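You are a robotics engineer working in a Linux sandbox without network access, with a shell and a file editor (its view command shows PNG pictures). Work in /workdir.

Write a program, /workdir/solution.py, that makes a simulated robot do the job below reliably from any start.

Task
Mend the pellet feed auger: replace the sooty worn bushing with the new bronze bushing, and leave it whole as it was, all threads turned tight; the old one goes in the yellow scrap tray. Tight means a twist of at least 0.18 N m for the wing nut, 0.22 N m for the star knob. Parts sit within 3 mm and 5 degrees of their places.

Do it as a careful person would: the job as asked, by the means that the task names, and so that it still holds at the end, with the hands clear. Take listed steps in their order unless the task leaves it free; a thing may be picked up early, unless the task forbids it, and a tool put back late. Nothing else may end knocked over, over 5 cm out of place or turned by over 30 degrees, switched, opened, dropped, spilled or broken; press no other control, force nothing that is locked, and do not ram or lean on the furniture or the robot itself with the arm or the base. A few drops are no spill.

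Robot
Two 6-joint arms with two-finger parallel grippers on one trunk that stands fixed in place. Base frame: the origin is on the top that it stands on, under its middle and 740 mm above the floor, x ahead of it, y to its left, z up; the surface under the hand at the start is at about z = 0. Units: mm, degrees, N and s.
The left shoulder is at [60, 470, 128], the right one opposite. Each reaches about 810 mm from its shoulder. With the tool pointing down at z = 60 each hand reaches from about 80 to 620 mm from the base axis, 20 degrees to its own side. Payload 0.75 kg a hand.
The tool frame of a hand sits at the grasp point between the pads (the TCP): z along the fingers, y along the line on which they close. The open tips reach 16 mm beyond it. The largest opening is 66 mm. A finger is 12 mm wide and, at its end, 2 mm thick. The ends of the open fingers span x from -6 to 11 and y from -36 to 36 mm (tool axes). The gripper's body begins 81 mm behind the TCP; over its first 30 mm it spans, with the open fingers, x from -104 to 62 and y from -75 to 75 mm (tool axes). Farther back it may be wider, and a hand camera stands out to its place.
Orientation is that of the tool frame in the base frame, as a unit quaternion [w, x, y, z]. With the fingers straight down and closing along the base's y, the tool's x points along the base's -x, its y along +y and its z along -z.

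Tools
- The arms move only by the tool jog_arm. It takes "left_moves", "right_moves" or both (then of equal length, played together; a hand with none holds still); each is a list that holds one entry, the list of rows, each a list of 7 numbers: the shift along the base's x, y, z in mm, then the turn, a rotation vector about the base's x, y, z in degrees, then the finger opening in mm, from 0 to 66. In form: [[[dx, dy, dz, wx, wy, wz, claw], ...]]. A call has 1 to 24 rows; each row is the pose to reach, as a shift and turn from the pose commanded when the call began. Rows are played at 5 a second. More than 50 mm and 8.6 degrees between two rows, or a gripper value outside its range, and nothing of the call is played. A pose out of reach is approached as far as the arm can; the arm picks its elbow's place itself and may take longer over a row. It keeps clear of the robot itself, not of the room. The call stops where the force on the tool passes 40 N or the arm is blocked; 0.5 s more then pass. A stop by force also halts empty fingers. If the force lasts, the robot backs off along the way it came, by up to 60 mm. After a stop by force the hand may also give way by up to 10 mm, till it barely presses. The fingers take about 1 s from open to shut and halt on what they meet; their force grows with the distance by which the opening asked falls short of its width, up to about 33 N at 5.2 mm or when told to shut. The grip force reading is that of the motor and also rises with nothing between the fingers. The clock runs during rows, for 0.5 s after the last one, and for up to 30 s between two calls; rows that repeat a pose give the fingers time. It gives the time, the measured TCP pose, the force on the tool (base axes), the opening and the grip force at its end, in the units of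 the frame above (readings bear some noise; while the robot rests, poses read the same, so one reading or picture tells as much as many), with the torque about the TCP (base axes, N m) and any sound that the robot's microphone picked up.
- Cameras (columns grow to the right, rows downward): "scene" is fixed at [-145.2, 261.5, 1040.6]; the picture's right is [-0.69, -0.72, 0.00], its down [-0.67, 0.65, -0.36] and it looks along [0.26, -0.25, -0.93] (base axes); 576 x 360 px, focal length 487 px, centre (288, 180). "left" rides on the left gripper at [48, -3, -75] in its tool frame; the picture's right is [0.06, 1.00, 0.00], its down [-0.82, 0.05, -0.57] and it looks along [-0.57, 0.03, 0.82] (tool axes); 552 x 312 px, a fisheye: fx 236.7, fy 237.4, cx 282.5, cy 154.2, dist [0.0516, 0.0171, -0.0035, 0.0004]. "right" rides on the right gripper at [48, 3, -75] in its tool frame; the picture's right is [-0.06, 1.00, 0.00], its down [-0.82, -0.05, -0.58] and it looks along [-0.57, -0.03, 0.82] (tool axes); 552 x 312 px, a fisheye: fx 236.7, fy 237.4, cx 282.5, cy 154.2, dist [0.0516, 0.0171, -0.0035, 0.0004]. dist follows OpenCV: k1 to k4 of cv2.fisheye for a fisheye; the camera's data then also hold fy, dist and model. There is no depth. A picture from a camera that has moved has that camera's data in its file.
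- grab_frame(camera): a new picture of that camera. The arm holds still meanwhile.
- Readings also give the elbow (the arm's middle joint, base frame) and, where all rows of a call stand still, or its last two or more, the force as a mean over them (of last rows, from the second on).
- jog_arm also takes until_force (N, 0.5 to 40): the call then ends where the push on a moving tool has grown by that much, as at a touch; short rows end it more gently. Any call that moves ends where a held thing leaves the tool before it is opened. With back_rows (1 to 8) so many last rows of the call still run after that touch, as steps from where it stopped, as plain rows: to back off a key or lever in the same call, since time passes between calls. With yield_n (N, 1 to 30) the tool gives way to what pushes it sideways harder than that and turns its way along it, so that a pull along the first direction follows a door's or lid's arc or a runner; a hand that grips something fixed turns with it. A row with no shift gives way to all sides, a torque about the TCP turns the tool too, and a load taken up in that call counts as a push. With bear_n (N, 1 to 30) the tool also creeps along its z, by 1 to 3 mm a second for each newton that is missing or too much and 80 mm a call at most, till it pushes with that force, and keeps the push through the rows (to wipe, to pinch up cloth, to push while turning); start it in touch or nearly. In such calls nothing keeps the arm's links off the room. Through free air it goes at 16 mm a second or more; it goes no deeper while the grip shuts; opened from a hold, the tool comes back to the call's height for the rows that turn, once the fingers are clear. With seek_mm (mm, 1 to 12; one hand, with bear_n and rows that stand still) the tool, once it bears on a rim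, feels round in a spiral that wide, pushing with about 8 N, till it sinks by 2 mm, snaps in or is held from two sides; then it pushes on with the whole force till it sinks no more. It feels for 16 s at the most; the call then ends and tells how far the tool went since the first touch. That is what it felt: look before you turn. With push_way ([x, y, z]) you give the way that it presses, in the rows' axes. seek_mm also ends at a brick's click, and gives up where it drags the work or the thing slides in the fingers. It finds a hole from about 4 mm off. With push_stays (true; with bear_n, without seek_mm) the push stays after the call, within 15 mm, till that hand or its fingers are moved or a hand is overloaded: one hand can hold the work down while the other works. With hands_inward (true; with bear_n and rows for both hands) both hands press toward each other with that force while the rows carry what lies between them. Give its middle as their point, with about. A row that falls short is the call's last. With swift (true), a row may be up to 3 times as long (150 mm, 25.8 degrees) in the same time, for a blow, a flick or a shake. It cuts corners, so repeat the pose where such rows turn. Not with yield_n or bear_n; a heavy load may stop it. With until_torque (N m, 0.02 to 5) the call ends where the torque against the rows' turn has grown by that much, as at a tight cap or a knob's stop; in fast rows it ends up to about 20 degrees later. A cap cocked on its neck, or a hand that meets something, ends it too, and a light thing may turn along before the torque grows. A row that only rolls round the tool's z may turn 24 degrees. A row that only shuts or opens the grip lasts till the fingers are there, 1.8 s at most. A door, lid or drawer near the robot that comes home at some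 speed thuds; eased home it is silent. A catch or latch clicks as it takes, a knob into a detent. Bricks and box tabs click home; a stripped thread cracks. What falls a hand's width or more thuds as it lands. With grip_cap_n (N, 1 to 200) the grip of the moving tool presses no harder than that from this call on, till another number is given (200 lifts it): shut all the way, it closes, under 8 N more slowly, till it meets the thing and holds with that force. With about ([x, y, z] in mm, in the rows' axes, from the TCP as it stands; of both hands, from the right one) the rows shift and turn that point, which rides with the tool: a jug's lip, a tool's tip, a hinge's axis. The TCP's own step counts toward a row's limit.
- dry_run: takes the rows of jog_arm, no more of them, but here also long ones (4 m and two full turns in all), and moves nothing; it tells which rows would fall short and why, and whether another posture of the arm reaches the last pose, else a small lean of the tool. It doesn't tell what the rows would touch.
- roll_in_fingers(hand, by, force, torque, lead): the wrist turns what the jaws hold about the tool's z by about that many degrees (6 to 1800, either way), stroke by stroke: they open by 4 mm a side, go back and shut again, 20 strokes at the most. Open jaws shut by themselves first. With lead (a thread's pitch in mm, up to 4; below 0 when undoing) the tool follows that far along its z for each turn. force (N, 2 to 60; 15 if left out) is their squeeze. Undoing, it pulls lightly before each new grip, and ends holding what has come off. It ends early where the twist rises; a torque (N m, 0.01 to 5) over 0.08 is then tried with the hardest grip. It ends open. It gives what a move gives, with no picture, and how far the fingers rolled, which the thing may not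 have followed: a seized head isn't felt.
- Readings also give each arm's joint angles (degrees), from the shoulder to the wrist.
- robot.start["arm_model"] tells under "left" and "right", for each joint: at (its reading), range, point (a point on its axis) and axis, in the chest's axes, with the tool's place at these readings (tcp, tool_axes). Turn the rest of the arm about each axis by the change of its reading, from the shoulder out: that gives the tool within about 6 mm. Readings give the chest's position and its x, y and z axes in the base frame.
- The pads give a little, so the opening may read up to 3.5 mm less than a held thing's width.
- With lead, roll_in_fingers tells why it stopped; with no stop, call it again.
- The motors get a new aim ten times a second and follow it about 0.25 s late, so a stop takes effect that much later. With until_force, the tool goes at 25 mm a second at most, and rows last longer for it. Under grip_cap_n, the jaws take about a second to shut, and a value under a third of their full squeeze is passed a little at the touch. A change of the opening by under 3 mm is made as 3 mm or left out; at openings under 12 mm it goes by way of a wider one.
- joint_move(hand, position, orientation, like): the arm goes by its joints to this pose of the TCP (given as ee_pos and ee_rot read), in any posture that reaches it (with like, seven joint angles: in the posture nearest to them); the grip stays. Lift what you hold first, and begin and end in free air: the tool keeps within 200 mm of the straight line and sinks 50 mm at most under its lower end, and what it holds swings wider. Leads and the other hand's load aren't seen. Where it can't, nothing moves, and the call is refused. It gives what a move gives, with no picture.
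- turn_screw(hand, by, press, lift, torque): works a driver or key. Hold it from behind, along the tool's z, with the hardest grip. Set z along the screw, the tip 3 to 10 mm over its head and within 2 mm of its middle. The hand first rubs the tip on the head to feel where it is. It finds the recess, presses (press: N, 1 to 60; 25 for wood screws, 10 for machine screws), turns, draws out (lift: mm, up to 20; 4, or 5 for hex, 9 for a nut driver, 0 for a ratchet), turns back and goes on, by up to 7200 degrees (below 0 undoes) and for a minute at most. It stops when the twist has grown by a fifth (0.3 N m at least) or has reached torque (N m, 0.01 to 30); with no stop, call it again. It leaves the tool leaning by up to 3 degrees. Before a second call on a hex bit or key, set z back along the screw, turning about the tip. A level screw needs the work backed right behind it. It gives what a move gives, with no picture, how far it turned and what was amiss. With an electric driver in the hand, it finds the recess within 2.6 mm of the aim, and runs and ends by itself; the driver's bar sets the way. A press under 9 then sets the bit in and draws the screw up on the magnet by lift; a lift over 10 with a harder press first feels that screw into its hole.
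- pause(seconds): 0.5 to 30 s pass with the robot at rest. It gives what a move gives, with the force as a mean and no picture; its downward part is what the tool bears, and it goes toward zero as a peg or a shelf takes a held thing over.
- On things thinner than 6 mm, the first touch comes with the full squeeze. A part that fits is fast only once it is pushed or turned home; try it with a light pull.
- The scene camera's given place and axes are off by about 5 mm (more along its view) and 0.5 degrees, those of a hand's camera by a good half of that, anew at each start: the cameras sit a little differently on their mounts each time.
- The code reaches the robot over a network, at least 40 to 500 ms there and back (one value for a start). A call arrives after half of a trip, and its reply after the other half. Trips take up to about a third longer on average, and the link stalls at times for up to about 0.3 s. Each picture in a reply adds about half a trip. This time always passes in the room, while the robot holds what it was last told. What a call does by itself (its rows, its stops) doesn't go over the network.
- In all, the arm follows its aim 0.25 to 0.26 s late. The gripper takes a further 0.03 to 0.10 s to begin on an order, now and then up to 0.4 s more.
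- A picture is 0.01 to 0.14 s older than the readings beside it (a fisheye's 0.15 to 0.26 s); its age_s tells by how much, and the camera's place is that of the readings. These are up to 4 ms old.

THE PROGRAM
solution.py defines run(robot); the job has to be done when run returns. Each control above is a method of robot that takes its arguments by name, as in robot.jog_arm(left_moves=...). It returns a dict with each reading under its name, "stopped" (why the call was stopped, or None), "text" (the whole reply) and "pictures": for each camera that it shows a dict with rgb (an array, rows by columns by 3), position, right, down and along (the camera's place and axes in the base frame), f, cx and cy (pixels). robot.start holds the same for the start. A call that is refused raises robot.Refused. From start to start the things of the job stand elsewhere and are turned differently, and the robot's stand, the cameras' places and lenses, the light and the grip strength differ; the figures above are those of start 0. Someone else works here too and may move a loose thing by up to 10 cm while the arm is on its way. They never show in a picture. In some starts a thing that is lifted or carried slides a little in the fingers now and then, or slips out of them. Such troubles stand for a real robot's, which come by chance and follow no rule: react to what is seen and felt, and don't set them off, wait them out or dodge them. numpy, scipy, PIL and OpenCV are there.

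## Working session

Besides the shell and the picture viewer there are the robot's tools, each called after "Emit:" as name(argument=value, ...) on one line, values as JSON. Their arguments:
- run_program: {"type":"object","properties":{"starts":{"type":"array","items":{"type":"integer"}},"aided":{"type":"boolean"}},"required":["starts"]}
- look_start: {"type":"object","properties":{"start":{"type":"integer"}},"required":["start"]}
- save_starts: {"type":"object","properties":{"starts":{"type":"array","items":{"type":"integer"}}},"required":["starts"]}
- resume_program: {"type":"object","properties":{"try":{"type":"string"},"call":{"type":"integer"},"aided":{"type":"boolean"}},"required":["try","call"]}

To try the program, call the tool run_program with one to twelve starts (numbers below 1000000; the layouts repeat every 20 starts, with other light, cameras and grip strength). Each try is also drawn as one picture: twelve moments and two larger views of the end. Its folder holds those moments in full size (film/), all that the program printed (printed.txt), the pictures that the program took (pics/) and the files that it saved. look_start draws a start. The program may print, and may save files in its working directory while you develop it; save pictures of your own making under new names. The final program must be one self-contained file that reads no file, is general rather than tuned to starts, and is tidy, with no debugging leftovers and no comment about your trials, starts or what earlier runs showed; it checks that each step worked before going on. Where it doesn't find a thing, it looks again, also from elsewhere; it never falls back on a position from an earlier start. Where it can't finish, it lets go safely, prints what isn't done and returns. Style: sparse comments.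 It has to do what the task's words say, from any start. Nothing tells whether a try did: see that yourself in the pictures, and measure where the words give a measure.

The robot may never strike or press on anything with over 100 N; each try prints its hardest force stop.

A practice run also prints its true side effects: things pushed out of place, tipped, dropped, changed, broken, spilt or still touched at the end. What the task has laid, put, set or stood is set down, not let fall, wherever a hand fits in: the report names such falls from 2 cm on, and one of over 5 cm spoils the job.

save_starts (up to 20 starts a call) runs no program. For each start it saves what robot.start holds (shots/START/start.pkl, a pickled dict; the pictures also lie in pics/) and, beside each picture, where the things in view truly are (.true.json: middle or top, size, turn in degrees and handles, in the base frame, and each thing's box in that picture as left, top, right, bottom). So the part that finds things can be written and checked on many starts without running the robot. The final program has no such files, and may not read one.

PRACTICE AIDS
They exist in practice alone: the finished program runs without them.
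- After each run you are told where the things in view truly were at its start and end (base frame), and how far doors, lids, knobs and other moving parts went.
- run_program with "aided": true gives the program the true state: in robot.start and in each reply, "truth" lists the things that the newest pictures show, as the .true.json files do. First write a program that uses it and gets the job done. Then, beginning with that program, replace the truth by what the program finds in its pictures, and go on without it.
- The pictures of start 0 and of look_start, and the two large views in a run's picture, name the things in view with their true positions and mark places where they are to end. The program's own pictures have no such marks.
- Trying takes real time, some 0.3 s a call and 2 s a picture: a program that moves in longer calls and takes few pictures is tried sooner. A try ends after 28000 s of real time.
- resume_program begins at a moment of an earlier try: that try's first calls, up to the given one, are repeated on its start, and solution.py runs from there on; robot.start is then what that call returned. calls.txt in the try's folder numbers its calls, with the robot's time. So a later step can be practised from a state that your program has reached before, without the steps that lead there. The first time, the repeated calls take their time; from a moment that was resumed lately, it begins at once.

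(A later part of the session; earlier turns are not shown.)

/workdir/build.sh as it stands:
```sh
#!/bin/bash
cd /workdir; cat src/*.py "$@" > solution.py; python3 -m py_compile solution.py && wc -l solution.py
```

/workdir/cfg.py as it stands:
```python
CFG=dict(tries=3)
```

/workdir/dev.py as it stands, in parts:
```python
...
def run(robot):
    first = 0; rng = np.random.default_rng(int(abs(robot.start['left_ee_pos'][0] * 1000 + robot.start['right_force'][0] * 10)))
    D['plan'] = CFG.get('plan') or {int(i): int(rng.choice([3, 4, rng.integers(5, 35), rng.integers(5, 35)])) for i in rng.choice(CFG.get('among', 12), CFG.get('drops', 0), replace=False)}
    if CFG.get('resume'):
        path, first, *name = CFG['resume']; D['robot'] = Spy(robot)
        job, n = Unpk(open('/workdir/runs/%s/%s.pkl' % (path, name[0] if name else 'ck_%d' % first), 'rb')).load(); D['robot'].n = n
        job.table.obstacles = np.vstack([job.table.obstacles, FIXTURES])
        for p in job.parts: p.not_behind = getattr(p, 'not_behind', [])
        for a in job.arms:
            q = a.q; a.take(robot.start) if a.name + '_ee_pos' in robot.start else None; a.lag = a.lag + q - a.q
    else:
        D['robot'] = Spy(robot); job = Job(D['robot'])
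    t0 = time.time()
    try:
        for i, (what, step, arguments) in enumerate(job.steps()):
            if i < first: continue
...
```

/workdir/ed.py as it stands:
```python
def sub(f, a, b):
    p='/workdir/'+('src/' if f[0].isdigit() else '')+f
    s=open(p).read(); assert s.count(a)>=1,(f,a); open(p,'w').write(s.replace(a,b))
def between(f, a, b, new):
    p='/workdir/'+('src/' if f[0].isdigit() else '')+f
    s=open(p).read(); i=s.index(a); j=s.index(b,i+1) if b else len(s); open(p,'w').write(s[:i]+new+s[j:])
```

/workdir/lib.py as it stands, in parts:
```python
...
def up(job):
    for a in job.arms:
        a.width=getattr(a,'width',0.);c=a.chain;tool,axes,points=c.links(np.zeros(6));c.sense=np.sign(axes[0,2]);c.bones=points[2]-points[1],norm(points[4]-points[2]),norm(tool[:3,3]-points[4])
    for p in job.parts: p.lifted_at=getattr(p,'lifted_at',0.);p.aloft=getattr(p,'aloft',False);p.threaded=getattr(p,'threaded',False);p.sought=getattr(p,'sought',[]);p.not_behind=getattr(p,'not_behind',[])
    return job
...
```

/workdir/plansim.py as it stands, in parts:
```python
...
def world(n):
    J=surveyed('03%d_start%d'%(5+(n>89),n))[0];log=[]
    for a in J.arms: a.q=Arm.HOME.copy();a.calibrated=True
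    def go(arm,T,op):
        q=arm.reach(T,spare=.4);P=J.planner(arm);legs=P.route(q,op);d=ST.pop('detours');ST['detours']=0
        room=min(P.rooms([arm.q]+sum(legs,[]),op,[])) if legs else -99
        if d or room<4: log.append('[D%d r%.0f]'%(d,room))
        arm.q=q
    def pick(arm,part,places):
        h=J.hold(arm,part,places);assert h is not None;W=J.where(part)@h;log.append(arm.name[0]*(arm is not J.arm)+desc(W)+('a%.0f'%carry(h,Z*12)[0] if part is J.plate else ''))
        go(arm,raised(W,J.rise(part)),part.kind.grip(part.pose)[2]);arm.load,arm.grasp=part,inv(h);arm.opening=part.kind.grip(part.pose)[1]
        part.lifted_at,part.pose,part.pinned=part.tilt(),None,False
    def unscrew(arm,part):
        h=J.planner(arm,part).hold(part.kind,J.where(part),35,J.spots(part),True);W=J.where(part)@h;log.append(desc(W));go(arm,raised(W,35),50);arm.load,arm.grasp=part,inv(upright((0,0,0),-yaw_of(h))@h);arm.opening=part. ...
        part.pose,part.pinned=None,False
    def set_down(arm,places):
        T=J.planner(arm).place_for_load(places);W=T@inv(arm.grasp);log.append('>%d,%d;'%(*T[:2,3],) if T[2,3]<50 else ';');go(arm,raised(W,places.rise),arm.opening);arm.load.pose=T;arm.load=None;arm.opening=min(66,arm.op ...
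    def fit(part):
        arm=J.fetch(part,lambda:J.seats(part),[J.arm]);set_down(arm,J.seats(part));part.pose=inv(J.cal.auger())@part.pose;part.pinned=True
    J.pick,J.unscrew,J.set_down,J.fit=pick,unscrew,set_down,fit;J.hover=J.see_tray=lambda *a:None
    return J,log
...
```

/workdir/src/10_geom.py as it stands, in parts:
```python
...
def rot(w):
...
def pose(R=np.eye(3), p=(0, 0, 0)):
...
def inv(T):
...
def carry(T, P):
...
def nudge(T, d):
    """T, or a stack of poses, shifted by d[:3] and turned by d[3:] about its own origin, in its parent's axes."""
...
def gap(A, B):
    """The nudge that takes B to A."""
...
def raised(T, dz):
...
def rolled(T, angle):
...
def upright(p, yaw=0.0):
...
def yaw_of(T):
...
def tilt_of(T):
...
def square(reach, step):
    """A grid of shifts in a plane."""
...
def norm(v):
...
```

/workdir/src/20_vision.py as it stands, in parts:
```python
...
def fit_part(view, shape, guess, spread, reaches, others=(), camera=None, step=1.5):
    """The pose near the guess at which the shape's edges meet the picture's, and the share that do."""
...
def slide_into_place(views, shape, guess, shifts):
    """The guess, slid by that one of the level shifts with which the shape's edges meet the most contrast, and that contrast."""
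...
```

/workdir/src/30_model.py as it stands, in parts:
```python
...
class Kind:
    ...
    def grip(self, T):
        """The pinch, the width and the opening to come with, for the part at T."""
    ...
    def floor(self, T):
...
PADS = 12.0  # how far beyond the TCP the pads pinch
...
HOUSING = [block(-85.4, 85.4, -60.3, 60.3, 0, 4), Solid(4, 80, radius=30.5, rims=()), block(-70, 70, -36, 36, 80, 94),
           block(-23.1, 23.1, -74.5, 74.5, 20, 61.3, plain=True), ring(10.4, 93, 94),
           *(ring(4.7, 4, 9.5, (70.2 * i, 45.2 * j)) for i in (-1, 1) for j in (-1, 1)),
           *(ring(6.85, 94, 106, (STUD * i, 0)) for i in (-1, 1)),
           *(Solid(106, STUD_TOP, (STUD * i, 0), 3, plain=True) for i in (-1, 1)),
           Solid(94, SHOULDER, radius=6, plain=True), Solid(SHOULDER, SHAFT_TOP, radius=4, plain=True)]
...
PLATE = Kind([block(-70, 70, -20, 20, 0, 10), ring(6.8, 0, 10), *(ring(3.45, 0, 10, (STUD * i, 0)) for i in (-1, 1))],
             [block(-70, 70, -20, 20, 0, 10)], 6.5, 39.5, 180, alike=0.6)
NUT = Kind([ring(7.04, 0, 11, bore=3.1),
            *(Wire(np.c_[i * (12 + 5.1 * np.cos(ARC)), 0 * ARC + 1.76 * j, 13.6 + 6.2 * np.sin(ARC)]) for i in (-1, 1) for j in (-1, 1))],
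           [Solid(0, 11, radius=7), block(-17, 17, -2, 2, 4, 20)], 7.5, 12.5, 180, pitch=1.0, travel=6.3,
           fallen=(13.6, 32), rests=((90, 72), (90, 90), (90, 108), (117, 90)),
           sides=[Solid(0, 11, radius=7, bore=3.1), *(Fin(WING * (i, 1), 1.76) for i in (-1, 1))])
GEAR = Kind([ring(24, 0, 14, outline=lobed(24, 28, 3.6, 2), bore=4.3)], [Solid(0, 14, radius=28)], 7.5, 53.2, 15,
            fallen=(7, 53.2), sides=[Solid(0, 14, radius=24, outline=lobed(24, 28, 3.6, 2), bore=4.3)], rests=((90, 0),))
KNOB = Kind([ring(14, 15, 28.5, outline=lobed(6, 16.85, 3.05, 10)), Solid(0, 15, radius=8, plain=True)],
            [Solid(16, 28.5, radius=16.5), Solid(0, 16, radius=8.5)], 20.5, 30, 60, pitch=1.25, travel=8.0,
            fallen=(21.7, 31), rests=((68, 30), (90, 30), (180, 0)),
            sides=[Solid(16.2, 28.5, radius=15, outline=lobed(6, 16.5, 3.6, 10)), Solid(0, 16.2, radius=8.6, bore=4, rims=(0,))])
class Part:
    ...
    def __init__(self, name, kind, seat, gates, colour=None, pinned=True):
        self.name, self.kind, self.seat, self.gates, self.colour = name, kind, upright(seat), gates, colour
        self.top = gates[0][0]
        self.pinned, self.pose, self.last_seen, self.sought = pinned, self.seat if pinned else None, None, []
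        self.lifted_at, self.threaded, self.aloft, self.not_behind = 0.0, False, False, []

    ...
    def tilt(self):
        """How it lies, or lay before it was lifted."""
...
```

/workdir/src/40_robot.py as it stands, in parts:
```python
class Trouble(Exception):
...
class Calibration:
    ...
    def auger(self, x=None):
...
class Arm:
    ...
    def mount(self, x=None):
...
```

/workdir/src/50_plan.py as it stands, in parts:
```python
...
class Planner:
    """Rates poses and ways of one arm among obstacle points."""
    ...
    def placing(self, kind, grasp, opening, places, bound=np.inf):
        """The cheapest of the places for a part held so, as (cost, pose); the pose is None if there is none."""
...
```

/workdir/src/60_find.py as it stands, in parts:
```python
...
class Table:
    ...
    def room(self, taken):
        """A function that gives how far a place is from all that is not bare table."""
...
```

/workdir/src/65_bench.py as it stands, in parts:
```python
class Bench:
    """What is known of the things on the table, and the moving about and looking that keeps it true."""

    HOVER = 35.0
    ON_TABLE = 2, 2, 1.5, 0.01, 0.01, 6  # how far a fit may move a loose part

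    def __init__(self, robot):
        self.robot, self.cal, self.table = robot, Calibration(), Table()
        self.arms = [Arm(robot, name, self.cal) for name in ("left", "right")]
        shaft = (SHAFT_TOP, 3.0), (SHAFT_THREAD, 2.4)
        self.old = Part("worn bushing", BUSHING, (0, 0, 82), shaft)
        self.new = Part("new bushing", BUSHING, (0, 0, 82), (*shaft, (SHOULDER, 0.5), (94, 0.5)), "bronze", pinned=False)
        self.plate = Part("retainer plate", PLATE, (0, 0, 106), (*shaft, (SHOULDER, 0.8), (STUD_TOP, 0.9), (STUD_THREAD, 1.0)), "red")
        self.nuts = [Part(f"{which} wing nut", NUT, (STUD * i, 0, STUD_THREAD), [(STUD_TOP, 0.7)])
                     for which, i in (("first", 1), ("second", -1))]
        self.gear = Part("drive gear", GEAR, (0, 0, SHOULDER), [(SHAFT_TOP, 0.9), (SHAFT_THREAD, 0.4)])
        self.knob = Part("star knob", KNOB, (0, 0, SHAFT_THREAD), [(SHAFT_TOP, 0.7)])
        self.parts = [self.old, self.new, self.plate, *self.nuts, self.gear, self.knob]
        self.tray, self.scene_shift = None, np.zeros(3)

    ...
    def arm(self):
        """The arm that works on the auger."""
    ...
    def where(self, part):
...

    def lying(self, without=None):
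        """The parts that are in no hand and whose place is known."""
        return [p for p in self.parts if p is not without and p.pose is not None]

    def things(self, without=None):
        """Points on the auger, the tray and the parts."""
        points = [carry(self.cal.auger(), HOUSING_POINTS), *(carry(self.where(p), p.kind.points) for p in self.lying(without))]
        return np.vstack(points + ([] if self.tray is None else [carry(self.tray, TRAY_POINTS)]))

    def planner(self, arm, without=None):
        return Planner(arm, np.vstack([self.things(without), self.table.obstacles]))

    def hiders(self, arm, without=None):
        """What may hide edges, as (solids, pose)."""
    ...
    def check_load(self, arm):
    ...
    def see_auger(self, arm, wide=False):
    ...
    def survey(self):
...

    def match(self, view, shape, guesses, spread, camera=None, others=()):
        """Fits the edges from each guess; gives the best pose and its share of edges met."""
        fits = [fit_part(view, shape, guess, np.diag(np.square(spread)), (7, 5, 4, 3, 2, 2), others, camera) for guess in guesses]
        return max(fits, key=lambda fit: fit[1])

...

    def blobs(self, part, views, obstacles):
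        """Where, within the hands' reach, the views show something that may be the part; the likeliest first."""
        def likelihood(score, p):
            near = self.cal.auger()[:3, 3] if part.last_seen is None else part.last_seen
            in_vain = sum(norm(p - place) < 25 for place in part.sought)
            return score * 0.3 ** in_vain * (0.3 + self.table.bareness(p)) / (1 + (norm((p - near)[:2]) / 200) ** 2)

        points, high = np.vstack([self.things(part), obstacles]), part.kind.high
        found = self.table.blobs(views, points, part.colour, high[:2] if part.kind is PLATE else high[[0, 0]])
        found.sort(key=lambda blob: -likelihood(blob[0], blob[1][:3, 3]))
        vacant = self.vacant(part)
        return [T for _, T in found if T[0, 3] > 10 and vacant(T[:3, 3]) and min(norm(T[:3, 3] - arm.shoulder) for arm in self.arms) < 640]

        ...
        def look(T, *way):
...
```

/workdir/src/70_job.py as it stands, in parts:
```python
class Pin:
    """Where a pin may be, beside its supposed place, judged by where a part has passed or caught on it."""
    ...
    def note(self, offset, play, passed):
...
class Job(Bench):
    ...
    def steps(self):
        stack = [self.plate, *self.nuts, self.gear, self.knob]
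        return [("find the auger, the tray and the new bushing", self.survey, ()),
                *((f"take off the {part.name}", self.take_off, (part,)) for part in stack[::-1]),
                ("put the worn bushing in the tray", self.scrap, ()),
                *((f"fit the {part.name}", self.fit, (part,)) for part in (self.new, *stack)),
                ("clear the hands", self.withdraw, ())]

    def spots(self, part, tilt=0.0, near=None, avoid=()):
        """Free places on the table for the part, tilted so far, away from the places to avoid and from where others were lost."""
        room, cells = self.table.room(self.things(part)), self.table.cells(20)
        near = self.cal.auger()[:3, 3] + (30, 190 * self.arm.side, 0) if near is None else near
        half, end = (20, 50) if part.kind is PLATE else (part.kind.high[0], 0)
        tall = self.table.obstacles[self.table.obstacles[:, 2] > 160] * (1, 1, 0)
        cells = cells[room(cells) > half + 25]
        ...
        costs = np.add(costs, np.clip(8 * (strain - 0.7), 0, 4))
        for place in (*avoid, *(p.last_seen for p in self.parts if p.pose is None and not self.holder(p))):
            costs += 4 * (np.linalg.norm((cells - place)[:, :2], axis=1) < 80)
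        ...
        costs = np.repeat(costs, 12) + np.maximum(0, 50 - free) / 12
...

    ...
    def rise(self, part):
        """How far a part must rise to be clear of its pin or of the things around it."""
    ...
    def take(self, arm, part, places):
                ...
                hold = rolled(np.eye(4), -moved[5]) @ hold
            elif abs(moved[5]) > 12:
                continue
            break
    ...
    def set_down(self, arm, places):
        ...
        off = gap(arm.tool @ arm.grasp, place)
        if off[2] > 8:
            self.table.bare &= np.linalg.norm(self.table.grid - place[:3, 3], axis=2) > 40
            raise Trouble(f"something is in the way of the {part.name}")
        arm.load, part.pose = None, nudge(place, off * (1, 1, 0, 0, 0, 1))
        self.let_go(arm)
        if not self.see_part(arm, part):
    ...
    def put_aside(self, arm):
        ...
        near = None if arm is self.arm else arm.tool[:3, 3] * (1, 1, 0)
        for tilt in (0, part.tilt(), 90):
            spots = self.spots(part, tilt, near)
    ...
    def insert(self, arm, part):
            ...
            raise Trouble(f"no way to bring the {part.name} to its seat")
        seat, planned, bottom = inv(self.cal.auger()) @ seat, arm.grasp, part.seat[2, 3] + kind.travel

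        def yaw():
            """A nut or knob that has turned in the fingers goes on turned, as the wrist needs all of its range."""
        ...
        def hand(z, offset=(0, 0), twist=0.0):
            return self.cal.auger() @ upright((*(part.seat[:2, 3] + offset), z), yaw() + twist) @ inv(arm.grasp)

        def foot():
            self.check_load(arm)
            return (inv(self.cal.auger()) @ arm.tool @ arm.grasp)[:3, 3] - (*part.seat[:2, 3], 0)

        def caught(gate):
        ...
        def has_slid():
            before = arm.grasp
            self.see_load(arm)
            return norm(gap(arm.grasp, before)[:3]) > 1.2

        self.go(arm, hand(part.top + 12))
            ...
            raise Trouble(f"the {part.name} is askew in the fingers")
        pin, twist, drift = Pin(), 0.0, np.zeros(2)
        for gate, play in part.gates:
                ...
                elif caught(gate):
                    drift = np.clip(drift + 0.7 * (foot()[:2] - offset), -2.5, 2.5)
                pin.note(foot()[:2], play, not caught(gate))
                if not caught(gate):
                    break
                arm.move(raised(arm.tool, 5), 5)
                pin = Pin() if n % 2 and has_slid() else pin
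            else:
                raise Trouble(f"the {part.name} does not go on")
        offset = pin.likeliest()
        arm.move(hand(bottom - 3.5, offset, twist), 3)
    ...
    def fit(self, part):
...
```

```bash
cd /workdir && cat src/40_robot.py && cat t48.py && cat t5.py && grep -n "def " src/10_geom.py src/20_vision.py
```

```text
class Trouble(Exception):
    pass


class Calibration:
    """Kalman filter for the auger's place and, per arm, joint offsets, camera mount, base and local error."""

    ARM = np.r_[0.6, 0.6, 0.6, 2.5, 2.5, 2.5, [3.0] * 3, [0.35] * 3, [1.5] * 3, [0.4] * 3, [0.1] * 3] ** 2
    FIRST = {"left": 3, "right": 3 + len(ARM)}

    def __init__(self):
        self.suppose(np.eye(4))

    def auger(self, x=None):
        x = self.x if x is None else x
        return upright((x[0], x[1], 0), x[2])

    def suppose(self, T):
        """Starts anew from a rough place of the auger."""
        self.x = np.r_[T[:2, 3], yaw_of(T), np.zeros(2 * len(self.ARM))]
        self.P = np.diag(np.r_[np.square([22, 22, 5]), self.ARM, self.ARM])

    def age(self, hand, distance):
        """The local error fades as the hand moves on."""
        i = np.arange(15, 21) + self.FIRST[hand]
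        keep = np.exp(-distance / 150)
        self.x[i] *= keep
        self.P[i] *= keep
        self.P[:, i] *= keep
        self.P[i, i] += (1.05 - keep ** 2) * self.ARM[15:]

    def observe(self, predict, fit):
        """predict(x) gives a camera pose; fit(pose, covariance) gives its correction and covariance, or None."""
        T = predict(self.x)
        H = np.array([gap(predict(self.x + 0.01 * unit), T) * 100 for unit in np.eye(len(self.x))]).T
        S = H @ self.P @ H.T + np.diag([0.1] * 3 + [0.03] * 3) ** 2
        found = fit(T, S)
        if found is None:
            return False
        d, spread = found
        K = self.P @ H.T @ np.linalg.inv(S)
        step = K @ d
        self.x = self.x + step
        self.x = self.x + K @ (H @ step - gap(predict(self.x), T))
        self.P = self.P - K @ (S - spread) @ K.T
        return True


class Arm:
    """One arm, moved in true poses: the readings corrected by the calibration."""

    # Short of the robot's own body, of a wall behind the shoulder, of the stretched elbow and of the wrist's flip.
    LIMITS = np.array([(-76, 76), (-18, 68), (27, 170), (-120, 120), (9, 123.5), (-171, 171)])
    HOME = np.array([0.0, -12, 80, 0, 112, 0])
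    EASE = np.array([1.5, 5, 22, 10, 10, 10])
    FRICTION = np.array([0.15, 0.25, 0.55, 0.22, 0.28, 0.25])

    def __init__(self, robot, name, calibration):
        self.robot, self.name, self.cal = robot, name, calibration
        start = robot.start
        self.chain = Chain(start["arm_model"][name], np.array(start["chest position"]))
        self.shoulder = self.chain.points[1]
        self.side = np.sign(self.shoulder[1])
        self.take(start)
        self.lens = inv(self.chain.forward(self.q)) @ View(start["pictures"][name]).read
        self.claw = 66.0
        self.learned = np.zeros((2, 6))
        self.lag = self.band(self.q).mean(0)
        self.adrift, self.calibrated = True, False
        self.load, self.grasp, self.width, self.shunned = None, None, 0.0, []
        self.last_look = self.tool

    def take(self, reply):
        w, x, y, z = reply[self.name + "_ee_rot"]
        read = pose(Rotation.from_quat([x, y, z, w]).as_matrix(), reply[self.name + "_ee_pos"])
        coarse = np.array(reply[self.name + "_joint angles"])[self.chain.live]
        fine = self.chain.solve(read, coarse)
        self.q = coarse if fine is None else fine
        self.opening = reply[self.name + "_opening"]
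        self.twist = -np.dot(reply[self.name + "_torque"], read[:3, 2])
        return reply

    def errors(self, x=None):
        first = self.cal.FIRST[self.name]
        return (self.cal.x if x is None else x)[first:first + 21]

    def tool_at(self, q, x=None):
        e = self.errors(x)
        return nudge(self.chain.forward(q + e[:6]), e[15:] + np.r_[e[12:15], 0, 0, 0])

    def mount(self, x=None):
        return nudge(self.lens, self.errors(x)[6:12])

    @property
    def tool(self):
        return self.tool_at(self.q)

    def as_read(self, goal):
        e = self.errors()
        return nudge(goal, -e[15:] - np.r_[e[12:15], 0, 0, 0])

    def joints(self, goal, q):
        """The joint readings near q that put the true tool at the goal, or None."""
        q = self.chain.solve(self.as_read(goal), q + self.errors()[:6])
        return None if q is None else q - self.errors()[:6]

    def postures(self, goals):
        return self.chain.inverse(self.as_read(goals)) - self.errors()[:6]

    def reach(self, goal, spare=0.0):
        """The joint readings for the goal, or None if they are beyond the limits."""
        q = self.postures(goal[None])[0]
        return q if self.strain(q) <= 1 + spare else None

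    def strain(self, q):
        """0 well within the joints' limits, 1 at the nearest one."""
        return np.maximum(0, (1 - np.minimum(q - self.LIMITS[:, 0], self.LIMITS[:, 1] - q) / self.EASE).max(-1))

    def band(self, q):
        """Command less reading of each joint as it turns down and as it turns up: its sag, less and plus its friction."""
        T, axes, points = self.chain.links(q)
        masses, load = np.array([points[2], points[4], T[:3, 3]]), np.zeros(6)
        for i in (1, 2):
            load[i] = axes[i] @ np.cross((0.6, 0.6, 0.4) @ (masses - points[i]), Z) / 500
        friction = self.FRICTION + (0, 0.5 * abs(load[1]), 0, 0, 0, 0)
        return 0.92 * load + np.array([-friction, friction]) + self.learned

    def send(self, rows, claw=None, **options):
        """Plays rows and keeps track of how far the command leads the joints."""
        claws = np.broadcast_to(self.claw if claw is None else claw, len(rows))
        poses = [np.eye(4), *(nudge(np.eye(4), row) for row in rows)]
        if any(norm(d[:3]) > 49 or norm(d[3:]) > 8.4 for d in map(gap, poses[1:], poses)):
            options["swift"] = True
        moves = [[float(v) for v in (*row, c)] for row, c in zip(rows, claws)]
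        aim = nudge(self.chain.forward(self.q + self.lag), rows[-1])
        reply = self.take(self.robot.jog_arm(**{self.name + "_moves": [moves]}, **options))
        self.claw = float(claws[-1])
        if "left the tool" in reply["text"]:
            self.width = np.inf
        q = self.chain.solve(aim, self.q)
        if q is None or reply["stopped"] or "out of reach" in reply["text"]:
            self.lag, self.adrift = self.band(self.q).mean(0), True
        else:
            self.lag = q - self.q
        return reply

    def resync(self):
        """In free air: orders the pose that the arm is in, so that the command is known again."""
        aim = self.q + self.band(self.q).mean(0)
        T = self.chain.forward(aim)
        x, y, z, w = Rotation.from_matrix(T[:3, :3]).as_quat().tolist()
        try:
            self.take(self.robot.joint_move(hand=self.name, position=T[:3, 3].tolist(), orientation=[w, x, y, z]))
        except self.robot.Refused:
            return
        self.lag, self.adrift = aim - self.q, False

    def rest(self, seconds=0.5):
        before = self.q
        self.take(self.robot.pause(seconds=seconds))
        self.lag = self.lag + before - self.q

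    def play(self, targets, claw=None, eager=1.0, learn=0.0, **options):
        """Plays joint targets, each joint led by its friction in the way that it goes. In free air it can learn that lead."""
        start, q, rows = self.chain.forward(self.q + self.lag), self.q, []
        low, high = self.band(q)
        way = np.clip(2 * (self.lag - low) / np.maximum(high - low, 0.1) - 1, -1, 1)
        for new in targets:
            way = np.clip(way + (new - q) * 14, -1, 1)
            q = new
            low, high = self.band(q)
            rows.append(gap(self.chain.forward(q + (low + high + (high - low) * way * eager) / 2), start))
        reply = self.send(rows, claw, **options)
        if learn and not self.adrift:
            shares = np.clip([0.5 - way, 0.5 + way], 0, 1)
            self.learned = np.clip(self.learned + learn * shares * np.clip(q - self.q, -0.5, 0.5), -0.7, 0.7)
        return reply

    def follow(self, goals, claw=None, **options):
        targets = [self.q]
        for goal in goals:
            targets.append(self.joints(goal, targets[-1]))
            if targets[-1] is None:
                raise Trouble("a pose is out of reach")
        return self.play(targets[1:], claw, **options)

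    def move(self, goal, speed=15.0, claw=None, **options):
        """Goes straight to the goal, by so many mm a row."""
        here = self.tool
        d = gap(goal, here)
        n = int(np.clip(np.ceil(max(norm(d[:3]) / speed, norm(d[3:]) / 7)), 1, 24))
        return self.follow([nudge(here, d * (i + 1) / n) for i in range(n)], claw, **options)

    def travel(self, way, claw=None):
        """Goes through these joint poses, with a soft start and end."""
        way = np.vstack([self.q, way])
        shifts = np.linalg.norm(np.diff([self.tool_at(q)[:3, 3] for q in way], axis=0), axis=1)
        turns = np.abs(np.diff(way, axis=0))
        rows = np.r_[0, np.cumsum(np.c_[shifts / 30, turns / (6, 6, 6, 6, 6, 13), turns.sum(1) / 17].max(1) + 1e-6)]
        t = np.linspace(0, 1, int(np.ceil(rows[-1])) + 1)[1:]
        t = (t - 0.4 * np.sin(2 * np.pi * t) / (2 * np.pi)) * rows[-1]
        targets = np.transpose([np.interp(t, rows, joint) for joint in way.T])
        for first in range(0, len(targets), 24):
            reply = self.play(targets[first:first + 24], claw, learn=0.25)
            if reply["stopped"]:
                break
        return reply

    def settle(self, goal, side=0.7, height=1.5, tries=3):
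        for _ in range(tries):
            e = gap(goal, self.tool)
            if norm(e[:2]) < side and abs(e[2]) < height and norm(e[3:]) < 1:
                return
            self.move(goal, 8, learn=0.6)

    def arrive(self, goal, side=0.8, height=1.0):
        """As settle, for a pose that nothing should keep the hand from."""
        self.settle(goal, side, height, 4)
        e = gap(goal, self.tool)
        if norm(e[:2]) > 3.5 or abs(e[2]) > 4.5:
            self.adrift = True
            raise Trouble("the fingers are held up")

    def approach(self, goal):
        self.move(goal, 10, learn=0.6)
        self.arrive(goal)

    def grip(self, claw):
        return self.send([np.zeros(6)], claw)

    def take_up(self, part, grasp):
        self.load, self.grasp, self.width = part, grasp, self.opening
        part.lifted_at, part.pose, part.pinned = part.tilt(), None, False

    def has_lost(self):
        """Whether the load has gone; the fingers may have shut on a pin instead."""
        return self.load is not None and self.opening < max(2, self.width - 12)

    def release(self):
        """Stops pushing, then opens the fingers a little."""
        self.play([self.q, self.q], (self.claw, np.clip(self.opening + 14, 26, 66)), eager=0)

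    def look(self):
        self.rest()
        view = View(self.robot.grab_frame(camera=self.name)["pictures"][self.name])
        q = self.chain.solve(view.read @ inv(self.lens), self.q)
        view.q, view.opening = self.q if q is None else q, self.opening
        moved = gap(self.tool, self.last_look)
        self.cal.age(self.name, norm(moved[:3]) + norm(moved[3:]))
        self.last_look = self.tool
        self.place(view)
        return view

    def camera(self, view, x=None):
        return self.tool_at(view.q, x) @ self.mount(x)

    def place(self, view):
        view.pose = self.camera(view)
        view.tool = self.tool_at(view.q)
        view.mask_fingers(self.mount(), view.opening)

    def fit_fingers(self, view):
        """Finds the camera's true place on the hand from the outline of the open fingers."""
        points, along = [], []
        for side in (-1, 1):
            for a, b, t in FINGER_EDGES:
                a, b = ((np.array(v) + Y * view.opening / 2) * (1, side, 1) for v in (a, b))
                points.append(a + t[:, None] * (b - a))
                along.append(np.tile(-side * (b - a) / norm(b - a), (len(t), 1)))
        edges = np.vstack(points), np.vstack(along)

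        def fit(T, S):
            normal = view.project_edges(*edges, T)[1]
            shifts = np.mgrid[-11:12, -11:12, -11:12].reshape(3, -1).T * np.sqrt(np.diag(S)[:3]) / 3
            uv = view.pixels(edges[0] - shifts[:, None], T)
            finger, beside = (view.sample(uv + k * normal)[..., 0] for k in (-2, 2))
            shift = shifts[np.clip(beside - finger, 0, 35).sum(1).argmax()]
            d, spread, share, _ = fit_edges(view, lambda _: edges, lambda d: nudge(T, d), S, (5, 5, 4, 3, 2, 2), 0.6,
                                            rising=True, start=np.r_[shift, 0, 0, 0])
            return (d, spread + np.diag([0.15] * 3 + [0.0] * 3) ** 2) if share > 0.7 else None

        ok = self.cal.observe(self.mount, fit)
        self.place(view)
        return ok

    def fit_auger(self, view, shape, others=(), wide=False):
        """Corrects the calibration by the auger's edges; others are (solids, pose in the auger's frame)."""
        def edges(camera):
            return seen_edges(view, shape, camera, others, 2.5)

        def aimed(camera):
            for reach in (36, 6):
                P, along = edges(camera)
                camera = camera @ view.best_turn(P, along, camera, reach) if len(P) > 60 else camera
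            return camera

        def fit(T, S):
            best, scatter = None, CHANCE.multivariate_normal(np.zeros(6), S, 15 * wide)
            reaches = (9, 7, 7, 5, 5, 4, 3, 3, 2, 2, 2) if wide else (4, 3, 3, 2, 2)
            for start in (np.zeros(6), *scatter):
                start = gap(aimed(nudge(T, start)), T) if wide else start
                d, spread, share, count = fit_edges(view, edges, lambda d: nudge(T, d), S, reaches, start=start)
                if share > view.share and count > 60:
                    best, view.share = (d, spread), share
                if view.share > 0.85:
                    break
            return best if view.share > (0.65 if wide else 0.55) else None

        view.share = 0
        ok = self.cal.observe(lambda x: inv(self.cal.auger(x)) @ self.camera(view, x), fit)
        self.place(view)
        return ok


from lib import *
ims=[]
for run in ('063_start1012','063_start1020'):
    job=ck(run,'ck_5');arm=job.arm;part=job.plate
    spots=job.spots(part);hold=job.hold(arm,part,spots);pl=job.planner(arm,part)
    print(run,'hold lean',lean_of(hold),carry(hold,Z*PADS),len(spots.poses))
    tools=spots.poses@hold;s=pl.strains(tools,60,35,False)
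    ok=[i for i in np.flatnonzero(np.isfinite(s)) if np.isfinite(pl.crowding(tools[i],60,35,False))]
    for i in sorted(ok,key=lambda i:s[i]+spots.costs[i])[:6]: print('  ',spots.poses[i,:2,3],round(yaw_of(spots.poses[i])),'cost %.1f strain cost %.1f'%(spots.costs[i],s[i]),arm.postures(tools[i][None])[0].round())
    im=showmap(job,[spots.poses[i,:3,3] for i in ok]);print(len(ok),np.unique(spots.poses[:,:2,3],axis=0).shape)
    for p in np.unique(spots.poses[:,:2,3],axis=0): cv2.circle(im,(int((1199-(p[1]+600))*.75),int((679-(p[0]+40))*.75)),1,(255,255,255),-1)
    ims.append(im)
cv2.imwrite('/tmp/a.png',np.vstack(ims))
from lib import *
import re
def surveyed(run):
    d=glob.glob(f'runs/{run}*')[0];job=ck(run,'ck_0');L=load(run);tr=open(d+'/trace.txt').read()
    idx=[int(i) for i in re.search(r'blobs new bushing \[([^\]]*)\]',tr).group(1).split(',')]
    e=L[idx[-1]];job.cal.x[:3]=*e['auger'][:2,3],yaw_of(e['auger'])
    m=re.search(r'tray \[([^\]]*)\] y(\S+)',tr);job.tray=upright([float(v) for v in m.group(1).split()],float(m.group(2)))
    views=[anyview(L[i]) for i in idx];job.arms.sort(key=lambda a:norm(a.shoulder-job.cal.auger()[:3,3]))
    job.table=Table();job.table.chart(views,job.cal.auger()[:3,3],job.things())
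    th={t['name']:t for e in L[::-1] for t in e['truth'] or []}
    off=np.r_[job.cal.x[:2]-th['retainer plate']['centre'][:2],0]
    job.new.pose=upright(np.r_[th['new bronze bushing']['centre'][:2],0]+off)
    return job,views,th,off
if __name__=='__main__':
  ims=[]
  for n in range(80,100):
    job,views,th,off=surveyed('03%d_start%d'%(5+(n>89),n));P=job.table.obstacles;marks=[]
    if 'leaflet' in th:
        t=th['leaflet'];T=upright(np.r_[t['centre'][:2],0]+off,t['yaw'])
        S=carry(T,[(x,y,265*(1-abs(y)/96.5)) for x in np.linspace(-210,210,36) for y in np.linspace(-96.5,96.5,17)]);S=S[S[:,0]<t['centre'][0]+60]
        from scipy.spatial import cKDTree
        H=np.zeros(job.table.bare.shape,np.float32);np.maximum.at(H,job.table.index(P),P[:,2]);H=cv2.dilate(H,np.ones((3,3),np.uint8))
        out=S[(H[job.table.index(S)]<S[:,2])&(S[:,2]>30)&(S[:,0]<630)];d=cKDTree(P).query(out)[0] if len(out) else np.zeros(1)
        near=S[(np.linalg.norm(S[:,:2]-job.cal.x[:2],axis=1)<norm(T[:2,3]-job.cal.x[:2]))&(S[:,2]>100)&(S[:,2]<230)]
        print(n,'outside',len(out),'worst %.0f'%d.max(),out[d.argmax()].round() if len(out) else '','surplus near %.0f'%np.median(H[job.table.index(near)]-near[:,2]),len(P))
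        marks=carry(T,[(x,y,0) for x in (-210,210) for y in (-96,96)])
    ims.append(cv2.resize(showmap(job,marks),None,fx=.4,fy=.4,interpolation=cv2.INTER_AREA));cv2.putText(ims[-1],str(n),(150,195),0,.5,(255,255,255))
    pickle.dump((job.table.bare,P),open(f'/tmp/map{n}.pkl','wb'))
  mont(ims,'/tmp/a.png',4,1)
src/10_geom.py:16:def rot(w):
src/10_geom.py:20:def rotvec(R):
src/10_geom.py:24:def pose(R=np.eye(3), p=(0, 0, 0)):
src/10_geom.py:30:def inv(T):
src/10_geom.py:34:def carry(T, P):
src/10_geom.py:38:def carry_all(poses, P):
src/10_geom.py:42:def nudge(T, d):
src/10_geom.py:50:def gap(A, B):
src/10_geom.py:55:def raised(T, dz):
src/10_geom.py:59:def rolled(T, angle):
src/10_geom.py:63:def upright(p, yaw=0.0):
src/10_geom.py:67:def hand_pose(p, yaw, lean=0.0):
src/10_geom.py:72:def yaw_of(T):
src/10_geom.py:76:def heading(v):
src/10_geom.py:80:def tilt_of(T):
src/10_geom.py:84:def wrap(a, period=360.0):
src/10_geom.py:88:def square(reach, step):
src/10_geom.py:93:def norm(v):
src/10_geom.py:100:    def __init__(self, model, chest):
src/10_geom.py:111:    def links(self, q):
src/10_geom.py:120:    def forward(self, q):
src/10_geom.py:123:    def inverse(self, goals):
src/10_geom.py:135:    def solve(self, goal, q):
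src/20_vision.py:11:    def __init__(self, picture):
src/20_vision.py:23:    def pixels(self, P, camera=None):
src/20_vision.py:31:    def stretch(self, t):
src/20_vision.py:35:    def rays(self, uv):
src/20_vision.py:45:    def sample(self, uv, image=None):
src/20_vision.py:52:    def clear(self, uv):
src/20_vision.py:58:    def mask_fingers(self, mount, opening):
src/20_vision.py:69:    def project_edges(self, P, along, camera):
src/20_vision.py:75:    def edges_near(self, uv, normal, reach, rising=False):
src/20_vision.py:90:    def contrasts(self):
src/20_vision.py:101:    def contrast(self, P, along, camera, shifts):
src/20_vision.py:108:    def best_turn(self, P, along, camera, reach):
src/20_vision.py:118:    def __init__(self, z0, z1, centre=(0, 0), radius=None, outline=None, plain=False, bore=0.0, rims=(0, 1), uprights=True):
src/20_vision.py:123:    def edges(self, eye, step):
src/20_vision.py:126:        def line(a, b):
src/20_vision.py:132:        def circle(radius, z):
src/20_vision.py:157:    def points(self, step=6.0):
src/20_vision.py:171:    def hides(self, P, eye, skin=0.3):
src/20_vision.py:191:    def __init__(self, points):
src/20_vision.py:194:    def edges(self, eye, step):
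src/20_vision.py:198:    def hides(self, P, eye, skin):
src/20_vision.py:207:    def __init__(self, corners, half):
src/20_vision.py:211:    def edges(self, eye, step):
src/20_vision.py:219:    def hides(self, P, eye, skin):
src/20_vision.py:226:def ring(radius, z0, z1, centre=(0, 0), **options):
src/20_vision.py:231:def block(x0, x1, y0, y1, z0, z1, **options):
src/20_vision.py:235:def lobed(count, radius, depth, points):
src/20_vision.py:240:def rounded(x, y, radius):
src/20_vision.py:246:def seen_edges(view, solids, camera, others=(), step=2.0):
src/20_vision.py:259:def fit_edges(view, edges, camera_at, prior, reaches, noise=1.2, rising=False, start=0.0):
src/20_vision.py:281:def fit_part(view, shape, guess, spread, reaches, others=(), camera=None, step=1.5):
src/20_vision.py:290:def likeness(view, shape, T, others):
src/20_vision.py:304:def slide_into_place(views, shape, guess, shifts):
```

```bash
cd /workdir && cat > a.py <<'EOF'
from ed import *
f='65_bench.py'
sub(f,'''    def lying(self, without=None):
        """The parts that are in no hand and whose place is known."""
        return [p for p in self.parts if p is not without and p.pose is not None]

    def things(self, without=None):''','''    def lying(self, *without):
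        """The parts that are in no hand and whose place is known."""
        return [p for p in self.parts if p not in without and p.pose is not None]

    def things(self, *without):''')
sub(f,'for p in self.lying(without)','for p in self.lying(*without)')
sub(f,'''    def planner(self, arm, without=None):
        return Planner(arm, np.vstack([self.things(without), self.table.obstacles]))

    def hiders(self, arm, without=None):''','''    def planner(self, arm, *without):
        return Planner(arm, np.vstack([self.things(*without), self.table.obstacles]))

    def hiders(self, arm, *without):''')
between(f,'    def match(self','    def blobs(self','''    def match(self, view, shape, guesses, spread, camera=None, others=(), reaches=REACHES):
        """Fits the edges from each guess; gives the best pose and its share of edges met."""
        fits = [fit_part(view, shape, guess, np.diag(np.square(spread)), reaches, others, camera) for guess in guesses]
        return max(fits, key=lambda fit: fit[1])

    def see_part(self, arm, part, guesses=None):
        """Corrects the part's pose from a close look; tells whether it is there."""
        view, shape = self.see_auger(arm) if part.pinned else arm.look(), part.kind.shape(part.tilt())
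        turns = {NUT: range(-75, 91, 15), KNOB: range(-24, 25, 12), GEAR: (-5, 0, 5)}.get(part.kind, (0,))
        guesses = [rolled(T, turn) for T in guesses or [self.where(part)] for turn in (turns if part.tilt() < 30 else (0,))]
        others = [(HOUSING, self.cal.auger()), *self.hiders(arm, part)]
        if not part.pinned:
            guesses = [raised(T, max(0, -part.kind.floor(T))) for T in guesses]
            guesses += [slide_into_place([view], shape, T, square(13, 1))[0] for T in guesses]
        T, share = self.match(view, shape, guesses, [0.7, 0.7, 2, 0.3, 0.3, 6] if part.pinned else self.ON_TABLE, others=others)
        if part.kind is PLATE and not part.pinned and 0.4 < share < 0.9:
            # Its long edges fit also where it has been moved along them.
            T, share = self.match(view, shape, [T @ pose(p=X * x) for x in range(-102, 103, 6)], self.ON_TABLE, others=others)
        if share < 0.55:
            return False
        local = inv(self.cal.auger()) @ T
        part.pose = upright((*part.seat[:2, 3], local[2, 3]), yaw_of(local)) if part.pinned else T
        return True

    def see_load(self, arm, view=None):
        """Finds how the part sits in the fingers, also where it has slid or swung in them."""
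        view, part = view or arm.look(), arm.load
        self.check_load(arm)
        shape, spread = part.kind.shape(part.tilt()), [1.5, 0.3, 1.5, 0.7, 0.8, 5 if part.kind is NUT else 2]
        guesses, pads = [rolled(arm.grasp, turn) for turn in ((0, -12, 12, -24, 24) if shape is NUT.edges else (0,))], pose(p=Z * PADS)
        T, share = self.match(view, shape, guesses, spread, arm.mount())
        fair = 0.85 if part.kind in (PLATE, GEAR) else 0.7
        for enough, gain, reaches, *slips in ((0.9, 0.1, (3, 2, 2), range(-2, 3), (0,), (0,)), (fair, 0.08, self.REACHES, (-4, 0, 4), (0, 4), (0,)),
                                              (0.7, 0.2, self.REACHES, (-4, 0, 4), (0, 4), (-8, 8, -16, 16))):
            if share < enough:
                slid = [pads @ pose(rot(Y * tip), (x, 0, z)) @ inv(pads) @ guess for guess in guesses for x, z, tip in itertools.product(*slips)]
                other = self.match(view, shape, slid, spread, arm.mount(), reaches=reaches)
                T, share = other if other[1] > share + gain else (T, share)
        if share > 0.55:
            arm.grasp = T
        return view

''')
sub(f,'''    ON_TABLE = 2, 2, 1.5, 0.01, 0.01, 6  # how far a fit may move a loose part
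''','''    ON_TABLE = 2, 2, 1.5, 0.01, 0.01, 6  # how far a fit may move a loose part
    REACHES = 7, 5, 4, 3, 2, 2  # how far it seeks the edges, round by round, in pixels
''')
sub(f,"self.tray, self.scene_shift = None, np.zeros(3)","self.tray, self.kept, self.scene_shift = None, None, np.zeros(3)")
sub('30_model.py',"self.lifted_at, self.threaded, self.aloft, self.not_behind = 0.0, False, False, []","self.lifted_at, self.threaded, self.aloft, self.not_behind, self.balked = 0.0, False, False, [], []")

f='70_job.py'
sub(f,'''self.survey, ()),
''','''self.survey, ()),
                ("keep a spot for the retainer plate", self.reserve, stack),
''')
sub(f,'''    def spots(self, part, tilt''','''    def reserve(self, plate, *above):
        """The plate needs the most room, so its spot is chosen first."""
        planner, spots = self.planner(self.arm, plate, *above), self.spots(plate)
        hold = planner.hold(PLATE, self.where(plate), self.rise(plate), spots)
        self.kept = None if hold is None else planner.placing(PLATE, inv(hold), PLATE.grip(plate.pose)[2], spots)[1]

    def spots(self, part, tilt''')
sub(f,'''        for place in (*avoid, *(p.last_seen''','''        if self.kept is not None and self.old.pinned and part is not self.plate:
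            costs += 6 * (KDTree(carry(self.kept, PLATE.points)).query(cells)[0] < half + 35)
        for place in (*avoid, *part.balked, *(p.last_seen''')
sub(f,'''            elif abs(moved[5]) > 12:
''','''            elif abs(moved[5]) > 12 or norm(moved[:2]) > 15:
''')
sub(f,'''        if off[2] > 8:
            self.table.bare &= np.linalg.norm(self.table.grid - place[:3, 3], axis=2) > 40
            raise Trouble(f"something is in the way of the {part.name}")
        arm.load, part.pose = None, nudge(place, off * (1, 1, 0, 0, 0, 1))
''','''        if off[2] > min(8 + 4 * len(part.balked), 18):
            part.balked.append(place[:3, 3])
            raise Trouble(f"the {part.name} does not get down to its spot")
        place = nudge(place, off * (1, 1, 0, 0, 0, 1))
        place = upright(place[:3, 3] * (1, 1, 0), yaw_of(place)) if 1 < tilt_of(place) < 30 else place
        arm.load, part.pose, part.balked = None, place, []
''')
sub(f,"for tilt in (0, part.tilt(), 90):","for tilt in (0, part.tilt(), 10, 20, 35, 90):")
sub(f,'''            return self.cal.auger() @ upright((*(part.seat[:2, 3] + offset), z), yaw() + twist) @ inv(arm.grasp)
''','''            return self.cal.auger() @ upright((*(part.seat[:2, 3] + offset), z + lift), yaw() + twist) @ inv(arm.grasp)
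''')
sub(f,"[:3, 3] - (*part.seat[:2, 3], 0)","[:3, 3] - (*part.seat[:2, 3], lift)")
sub(f,"seat, planned, bottom = inv(self.cal.auger()) @ seat, arm.grasp, part.seat[2, 3] + kind.travel","seat, planned, bottom, lift = inv(self.cal.auger()) @ seat, arm.grasp, part.seat[2, 3] + kind.travel, 0.0")
sub(f,"pin, twist, drift = Pin(), 0.0, np.zeros(2)","pin, twist, drift, halts = Pin(), 0.0, np.zeros(2), []")
sub(f,'''                    drift = np.clip(drift + 0.7 * (foot()[:2] - offset), -2.5, 2.5)
                pin.note(foot()[:2], play, not caught(gate))
                if not caught(gate):
                    break
''','''                    drift = np.clip(drift + 0.7 * (foot()[:2] - offset), -2.5, 2.5)
                    halts.append(foot()[2] - gate)
                pin.note(foot()[:2], play, not caught(gate))
                if not caught(gate):
                    break
                if len(halts) > 1 and min(halts[-2:]) > 0.3 and lift < 4:
                    # Halted above the pin's top, the part hangs lower in the fingers than it seems to.
                    pin, lift, halts = Pin(), lift + min(halts[-2:]) + 1, []
''')
EOF
python3 a.py && grep -n "hook(Job, 'match'" dev.py | head -2; cat t37.py; grep -n "steps()" *.py | head -20
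```

```text
56:hook(Job, 'match', lambda s, r, pre, v, shape, guess, *a, **k: say('  pic', v.idx, 'held' if len(a) > 1 else 'part', owner(s, shape).name.split()[-1], ps(r[0]), 'T%.0f' % tilt_of(r[0]), 'moved', gap(r[0], guess[len(guess) // 2 * (len(a) < 2)]), 'n', len(guess), 'share', float(r[1]), true_of(owner(s, shape))))
import glob,re,numpy as np,collections
R=collections.defaultdict(list)
for f in sorted(glob.glob('runs/05[3-9]*/trace.txt')+glob.glob('runs/06*/trace.txt')):
    L=[re.sub(r'\s+',' ',l).replace('[ ','[').replace(' ]',']') for l in open(f)]
    step=None;seq=[];lean=0;held=None
    for i,l in enumerate(L):
        if ' STEP ' in l or 'DONE' in l or 'MISHAP' in l:
            if seq: R[step].append((f.split('/')[1],lean,held,seq))
            seq=[]
            if ' STEP ' in l: step=int(l.split()[3])
        if ' held ' in l and ' pic ' in l and not seq: held=re.search(r'held \w+ (\[.*?\] y\S+ t\d+) .* share ([\d.]+)',l).groups()
        if ' gate ' in l:
            j=i-1
            while ' mv ' not in L[j]: j-=1
            m=re.search(r'mv \[(\S+) (\S+) (\S+)\] y(\S+) t(\d+) err \[(\S+) (\S+) (\S+)',L[j]);lean=int(m[5])
            g=re.search(r'gate (\w+) \[(\S+) (\S+)\] (\S+)',l)
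            seq.append((g[1]=='passed',float(g[2]),float(g[3]),float(m[8]),float(g[4])))
import pickle;pickle.dump(dict(R),open('/tmp/R.pkl','wb'))
for step in sorted(R):
    for lo,hi in ((0,5),(6,18),(19,60)):
        S=[r for r in R[step] if lo<=r[1]<=hi]
        if S: print(step,'lean',lo,hi,'n',len(S),'misses',np.bincount([min(12,sum(not g[0] for g in r[3])) for r in S]))
print()
for r in R[12]:
    if r[1]>5 or len(r[3])>2: print(r[0],r[1],r[2],' '.join(('P' if g[0] else 'm')+'%.1f'%g[3] for g in r[3]),r[3][-1][1:3])
dev.py:113:        for i, (what, step, arguments) in enumerate(job.steps()):
plansim.py:33:    for what,step,args in J.steps()[1:-1]:
solution.py:2134:    steps = job.steps()
solution.py:2255:        for i, (what, step, arguments) in enumerate(job.steps()):
t_a.py:7:        for what,step,args in J.steps()[1:6]: step(*args)
```

```bash
cd /workdir && cat > a.py <<'EOF'
from ed import *
f='70_job.py'
sub(f,'''self.survey, ()),
                ("keep a spot for the retainer plate", self.reserve, stack),
''','''self.prepare, ()),
''')
between(f,'    def reserve(self','    def spots(self','''    def prepare(self):
        """Surveys the table and keeps the best spot for the plate, which needs the most room."""
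        self.survey()
        planner, spots = self.planner(self.arm, self.plate, *self.nuts, self.gear, self.knob), self.spots(self.plate)
        hold = planner.hold(PLATE, self.where(self.plate), self.rise(self.plate), spots)
        self.kept = None if hold is None else planner.placing(PLATE, inv(hold), PLATE.grip(self.plate.pose)[2], spots)[1]

''')
sub(f,'''            before = arm.grasp
            self.see_load(arm)
            return norm(gap(arm.grasp, before)[:3]) > 1.2
''','''            nonlocal lift
            before = arm.grasp
            self.see_load(arm)
            slid = norm(gap(arm.grasp, before)[:3]) > 1.2
            lift = 0.0 if slid else lift
            return slid
''')
sub('plansim.py','J.steps()[1:-1]','J.steps()[:-1]')
sub('plansim.py','J.hover=J.see_tray=lambda','J.hover=J.see_tray=J.survey=lambda')
sub('lib.py',"p.not_behind=getattr(p,'not_behind',[])","p.not_behind=getattr(p,'not_behind',[]);p.balked=getattr(p,'balked',[])\n    job.kept=getattr(job,'kept',None)")
sub('dev.py',"for p in job.parts: p.not_behind = getattr(p, 'not_behind', [])","for p in job.parts: p.not_behind, p.balked = getattr(p, 'not_behind', []), getattr(p, 'balked', [])\n        job.kept = getattr(job, 'kept', None)")
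EOF
python3 a.py && (timeout 500 python3 plansim.py 80 92 > /tmp/p1.txt 2>&1 & timeout 500 python3 plansim.py 81 88 94 > /tmp/p2.txt 2>&1; wait; cat /tmp/p1.txt /tmp/p2.txt)
```

```text
80 55s -15/-12>240,300; -45/-18>240,400; 15/-12>300,500; -15/-6>380,500; 90/-6c6a0>120,260; 90/-42>136,-214; 75/-12; 30/-6c6a0; 150/-12; -0/-12; -105/-18; -120/-12;
92 82s 1/-12>220,200; 46/-12>300,500; -14/-18>200,360; 1/-6>420,500; 91/-12c6a0>140,280; -104/42>132,-203; 90/-12; -0/-12c6a0; -0/-6; -90/-18; -0/-12 [D1 r10]; [D1 r10] 150/-12;
81 30s 166/12>280,-320; -44/-18>280,-160; 136/12>340,-260; -179/18>300,-400; -89/-30c-6a0>180,-260; 16/-42>109,170; 90/-18; -0/-30c-6a0; 90/18; 30/12; 45/-18; 90/12;
88 40s -61/-0>280,340; -61/-0>320,440; -61/-0>320,180; -31/-0>120,260; -91/-0a0>240,280; -91/-24>179,-155; -75/-0; -30/-0a0; 120/-0; -90/-0; 60/-0; -60/-0;
94 36s -46/-0>300,300; -76/-0>300,400; -61/-0>140,220; -46/-0>400,380; -91/-0a0>220,260; -91/18>165,-123; -95/30; -90/-0a0; -0/-0; -120/-0; -15/-0; -30/-0;
```

```bash
cd /workdir && echo "CFG=dict(tries=6)" > cfg.py && ./build.sh dev.py && (nohup python3 plansim.py 82 83 84 85 86 87 89 90 91 93 95 96 97 98 99 > /tmp/p3.txt 2>&1 &)
```

```text
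2297 solution.py
```

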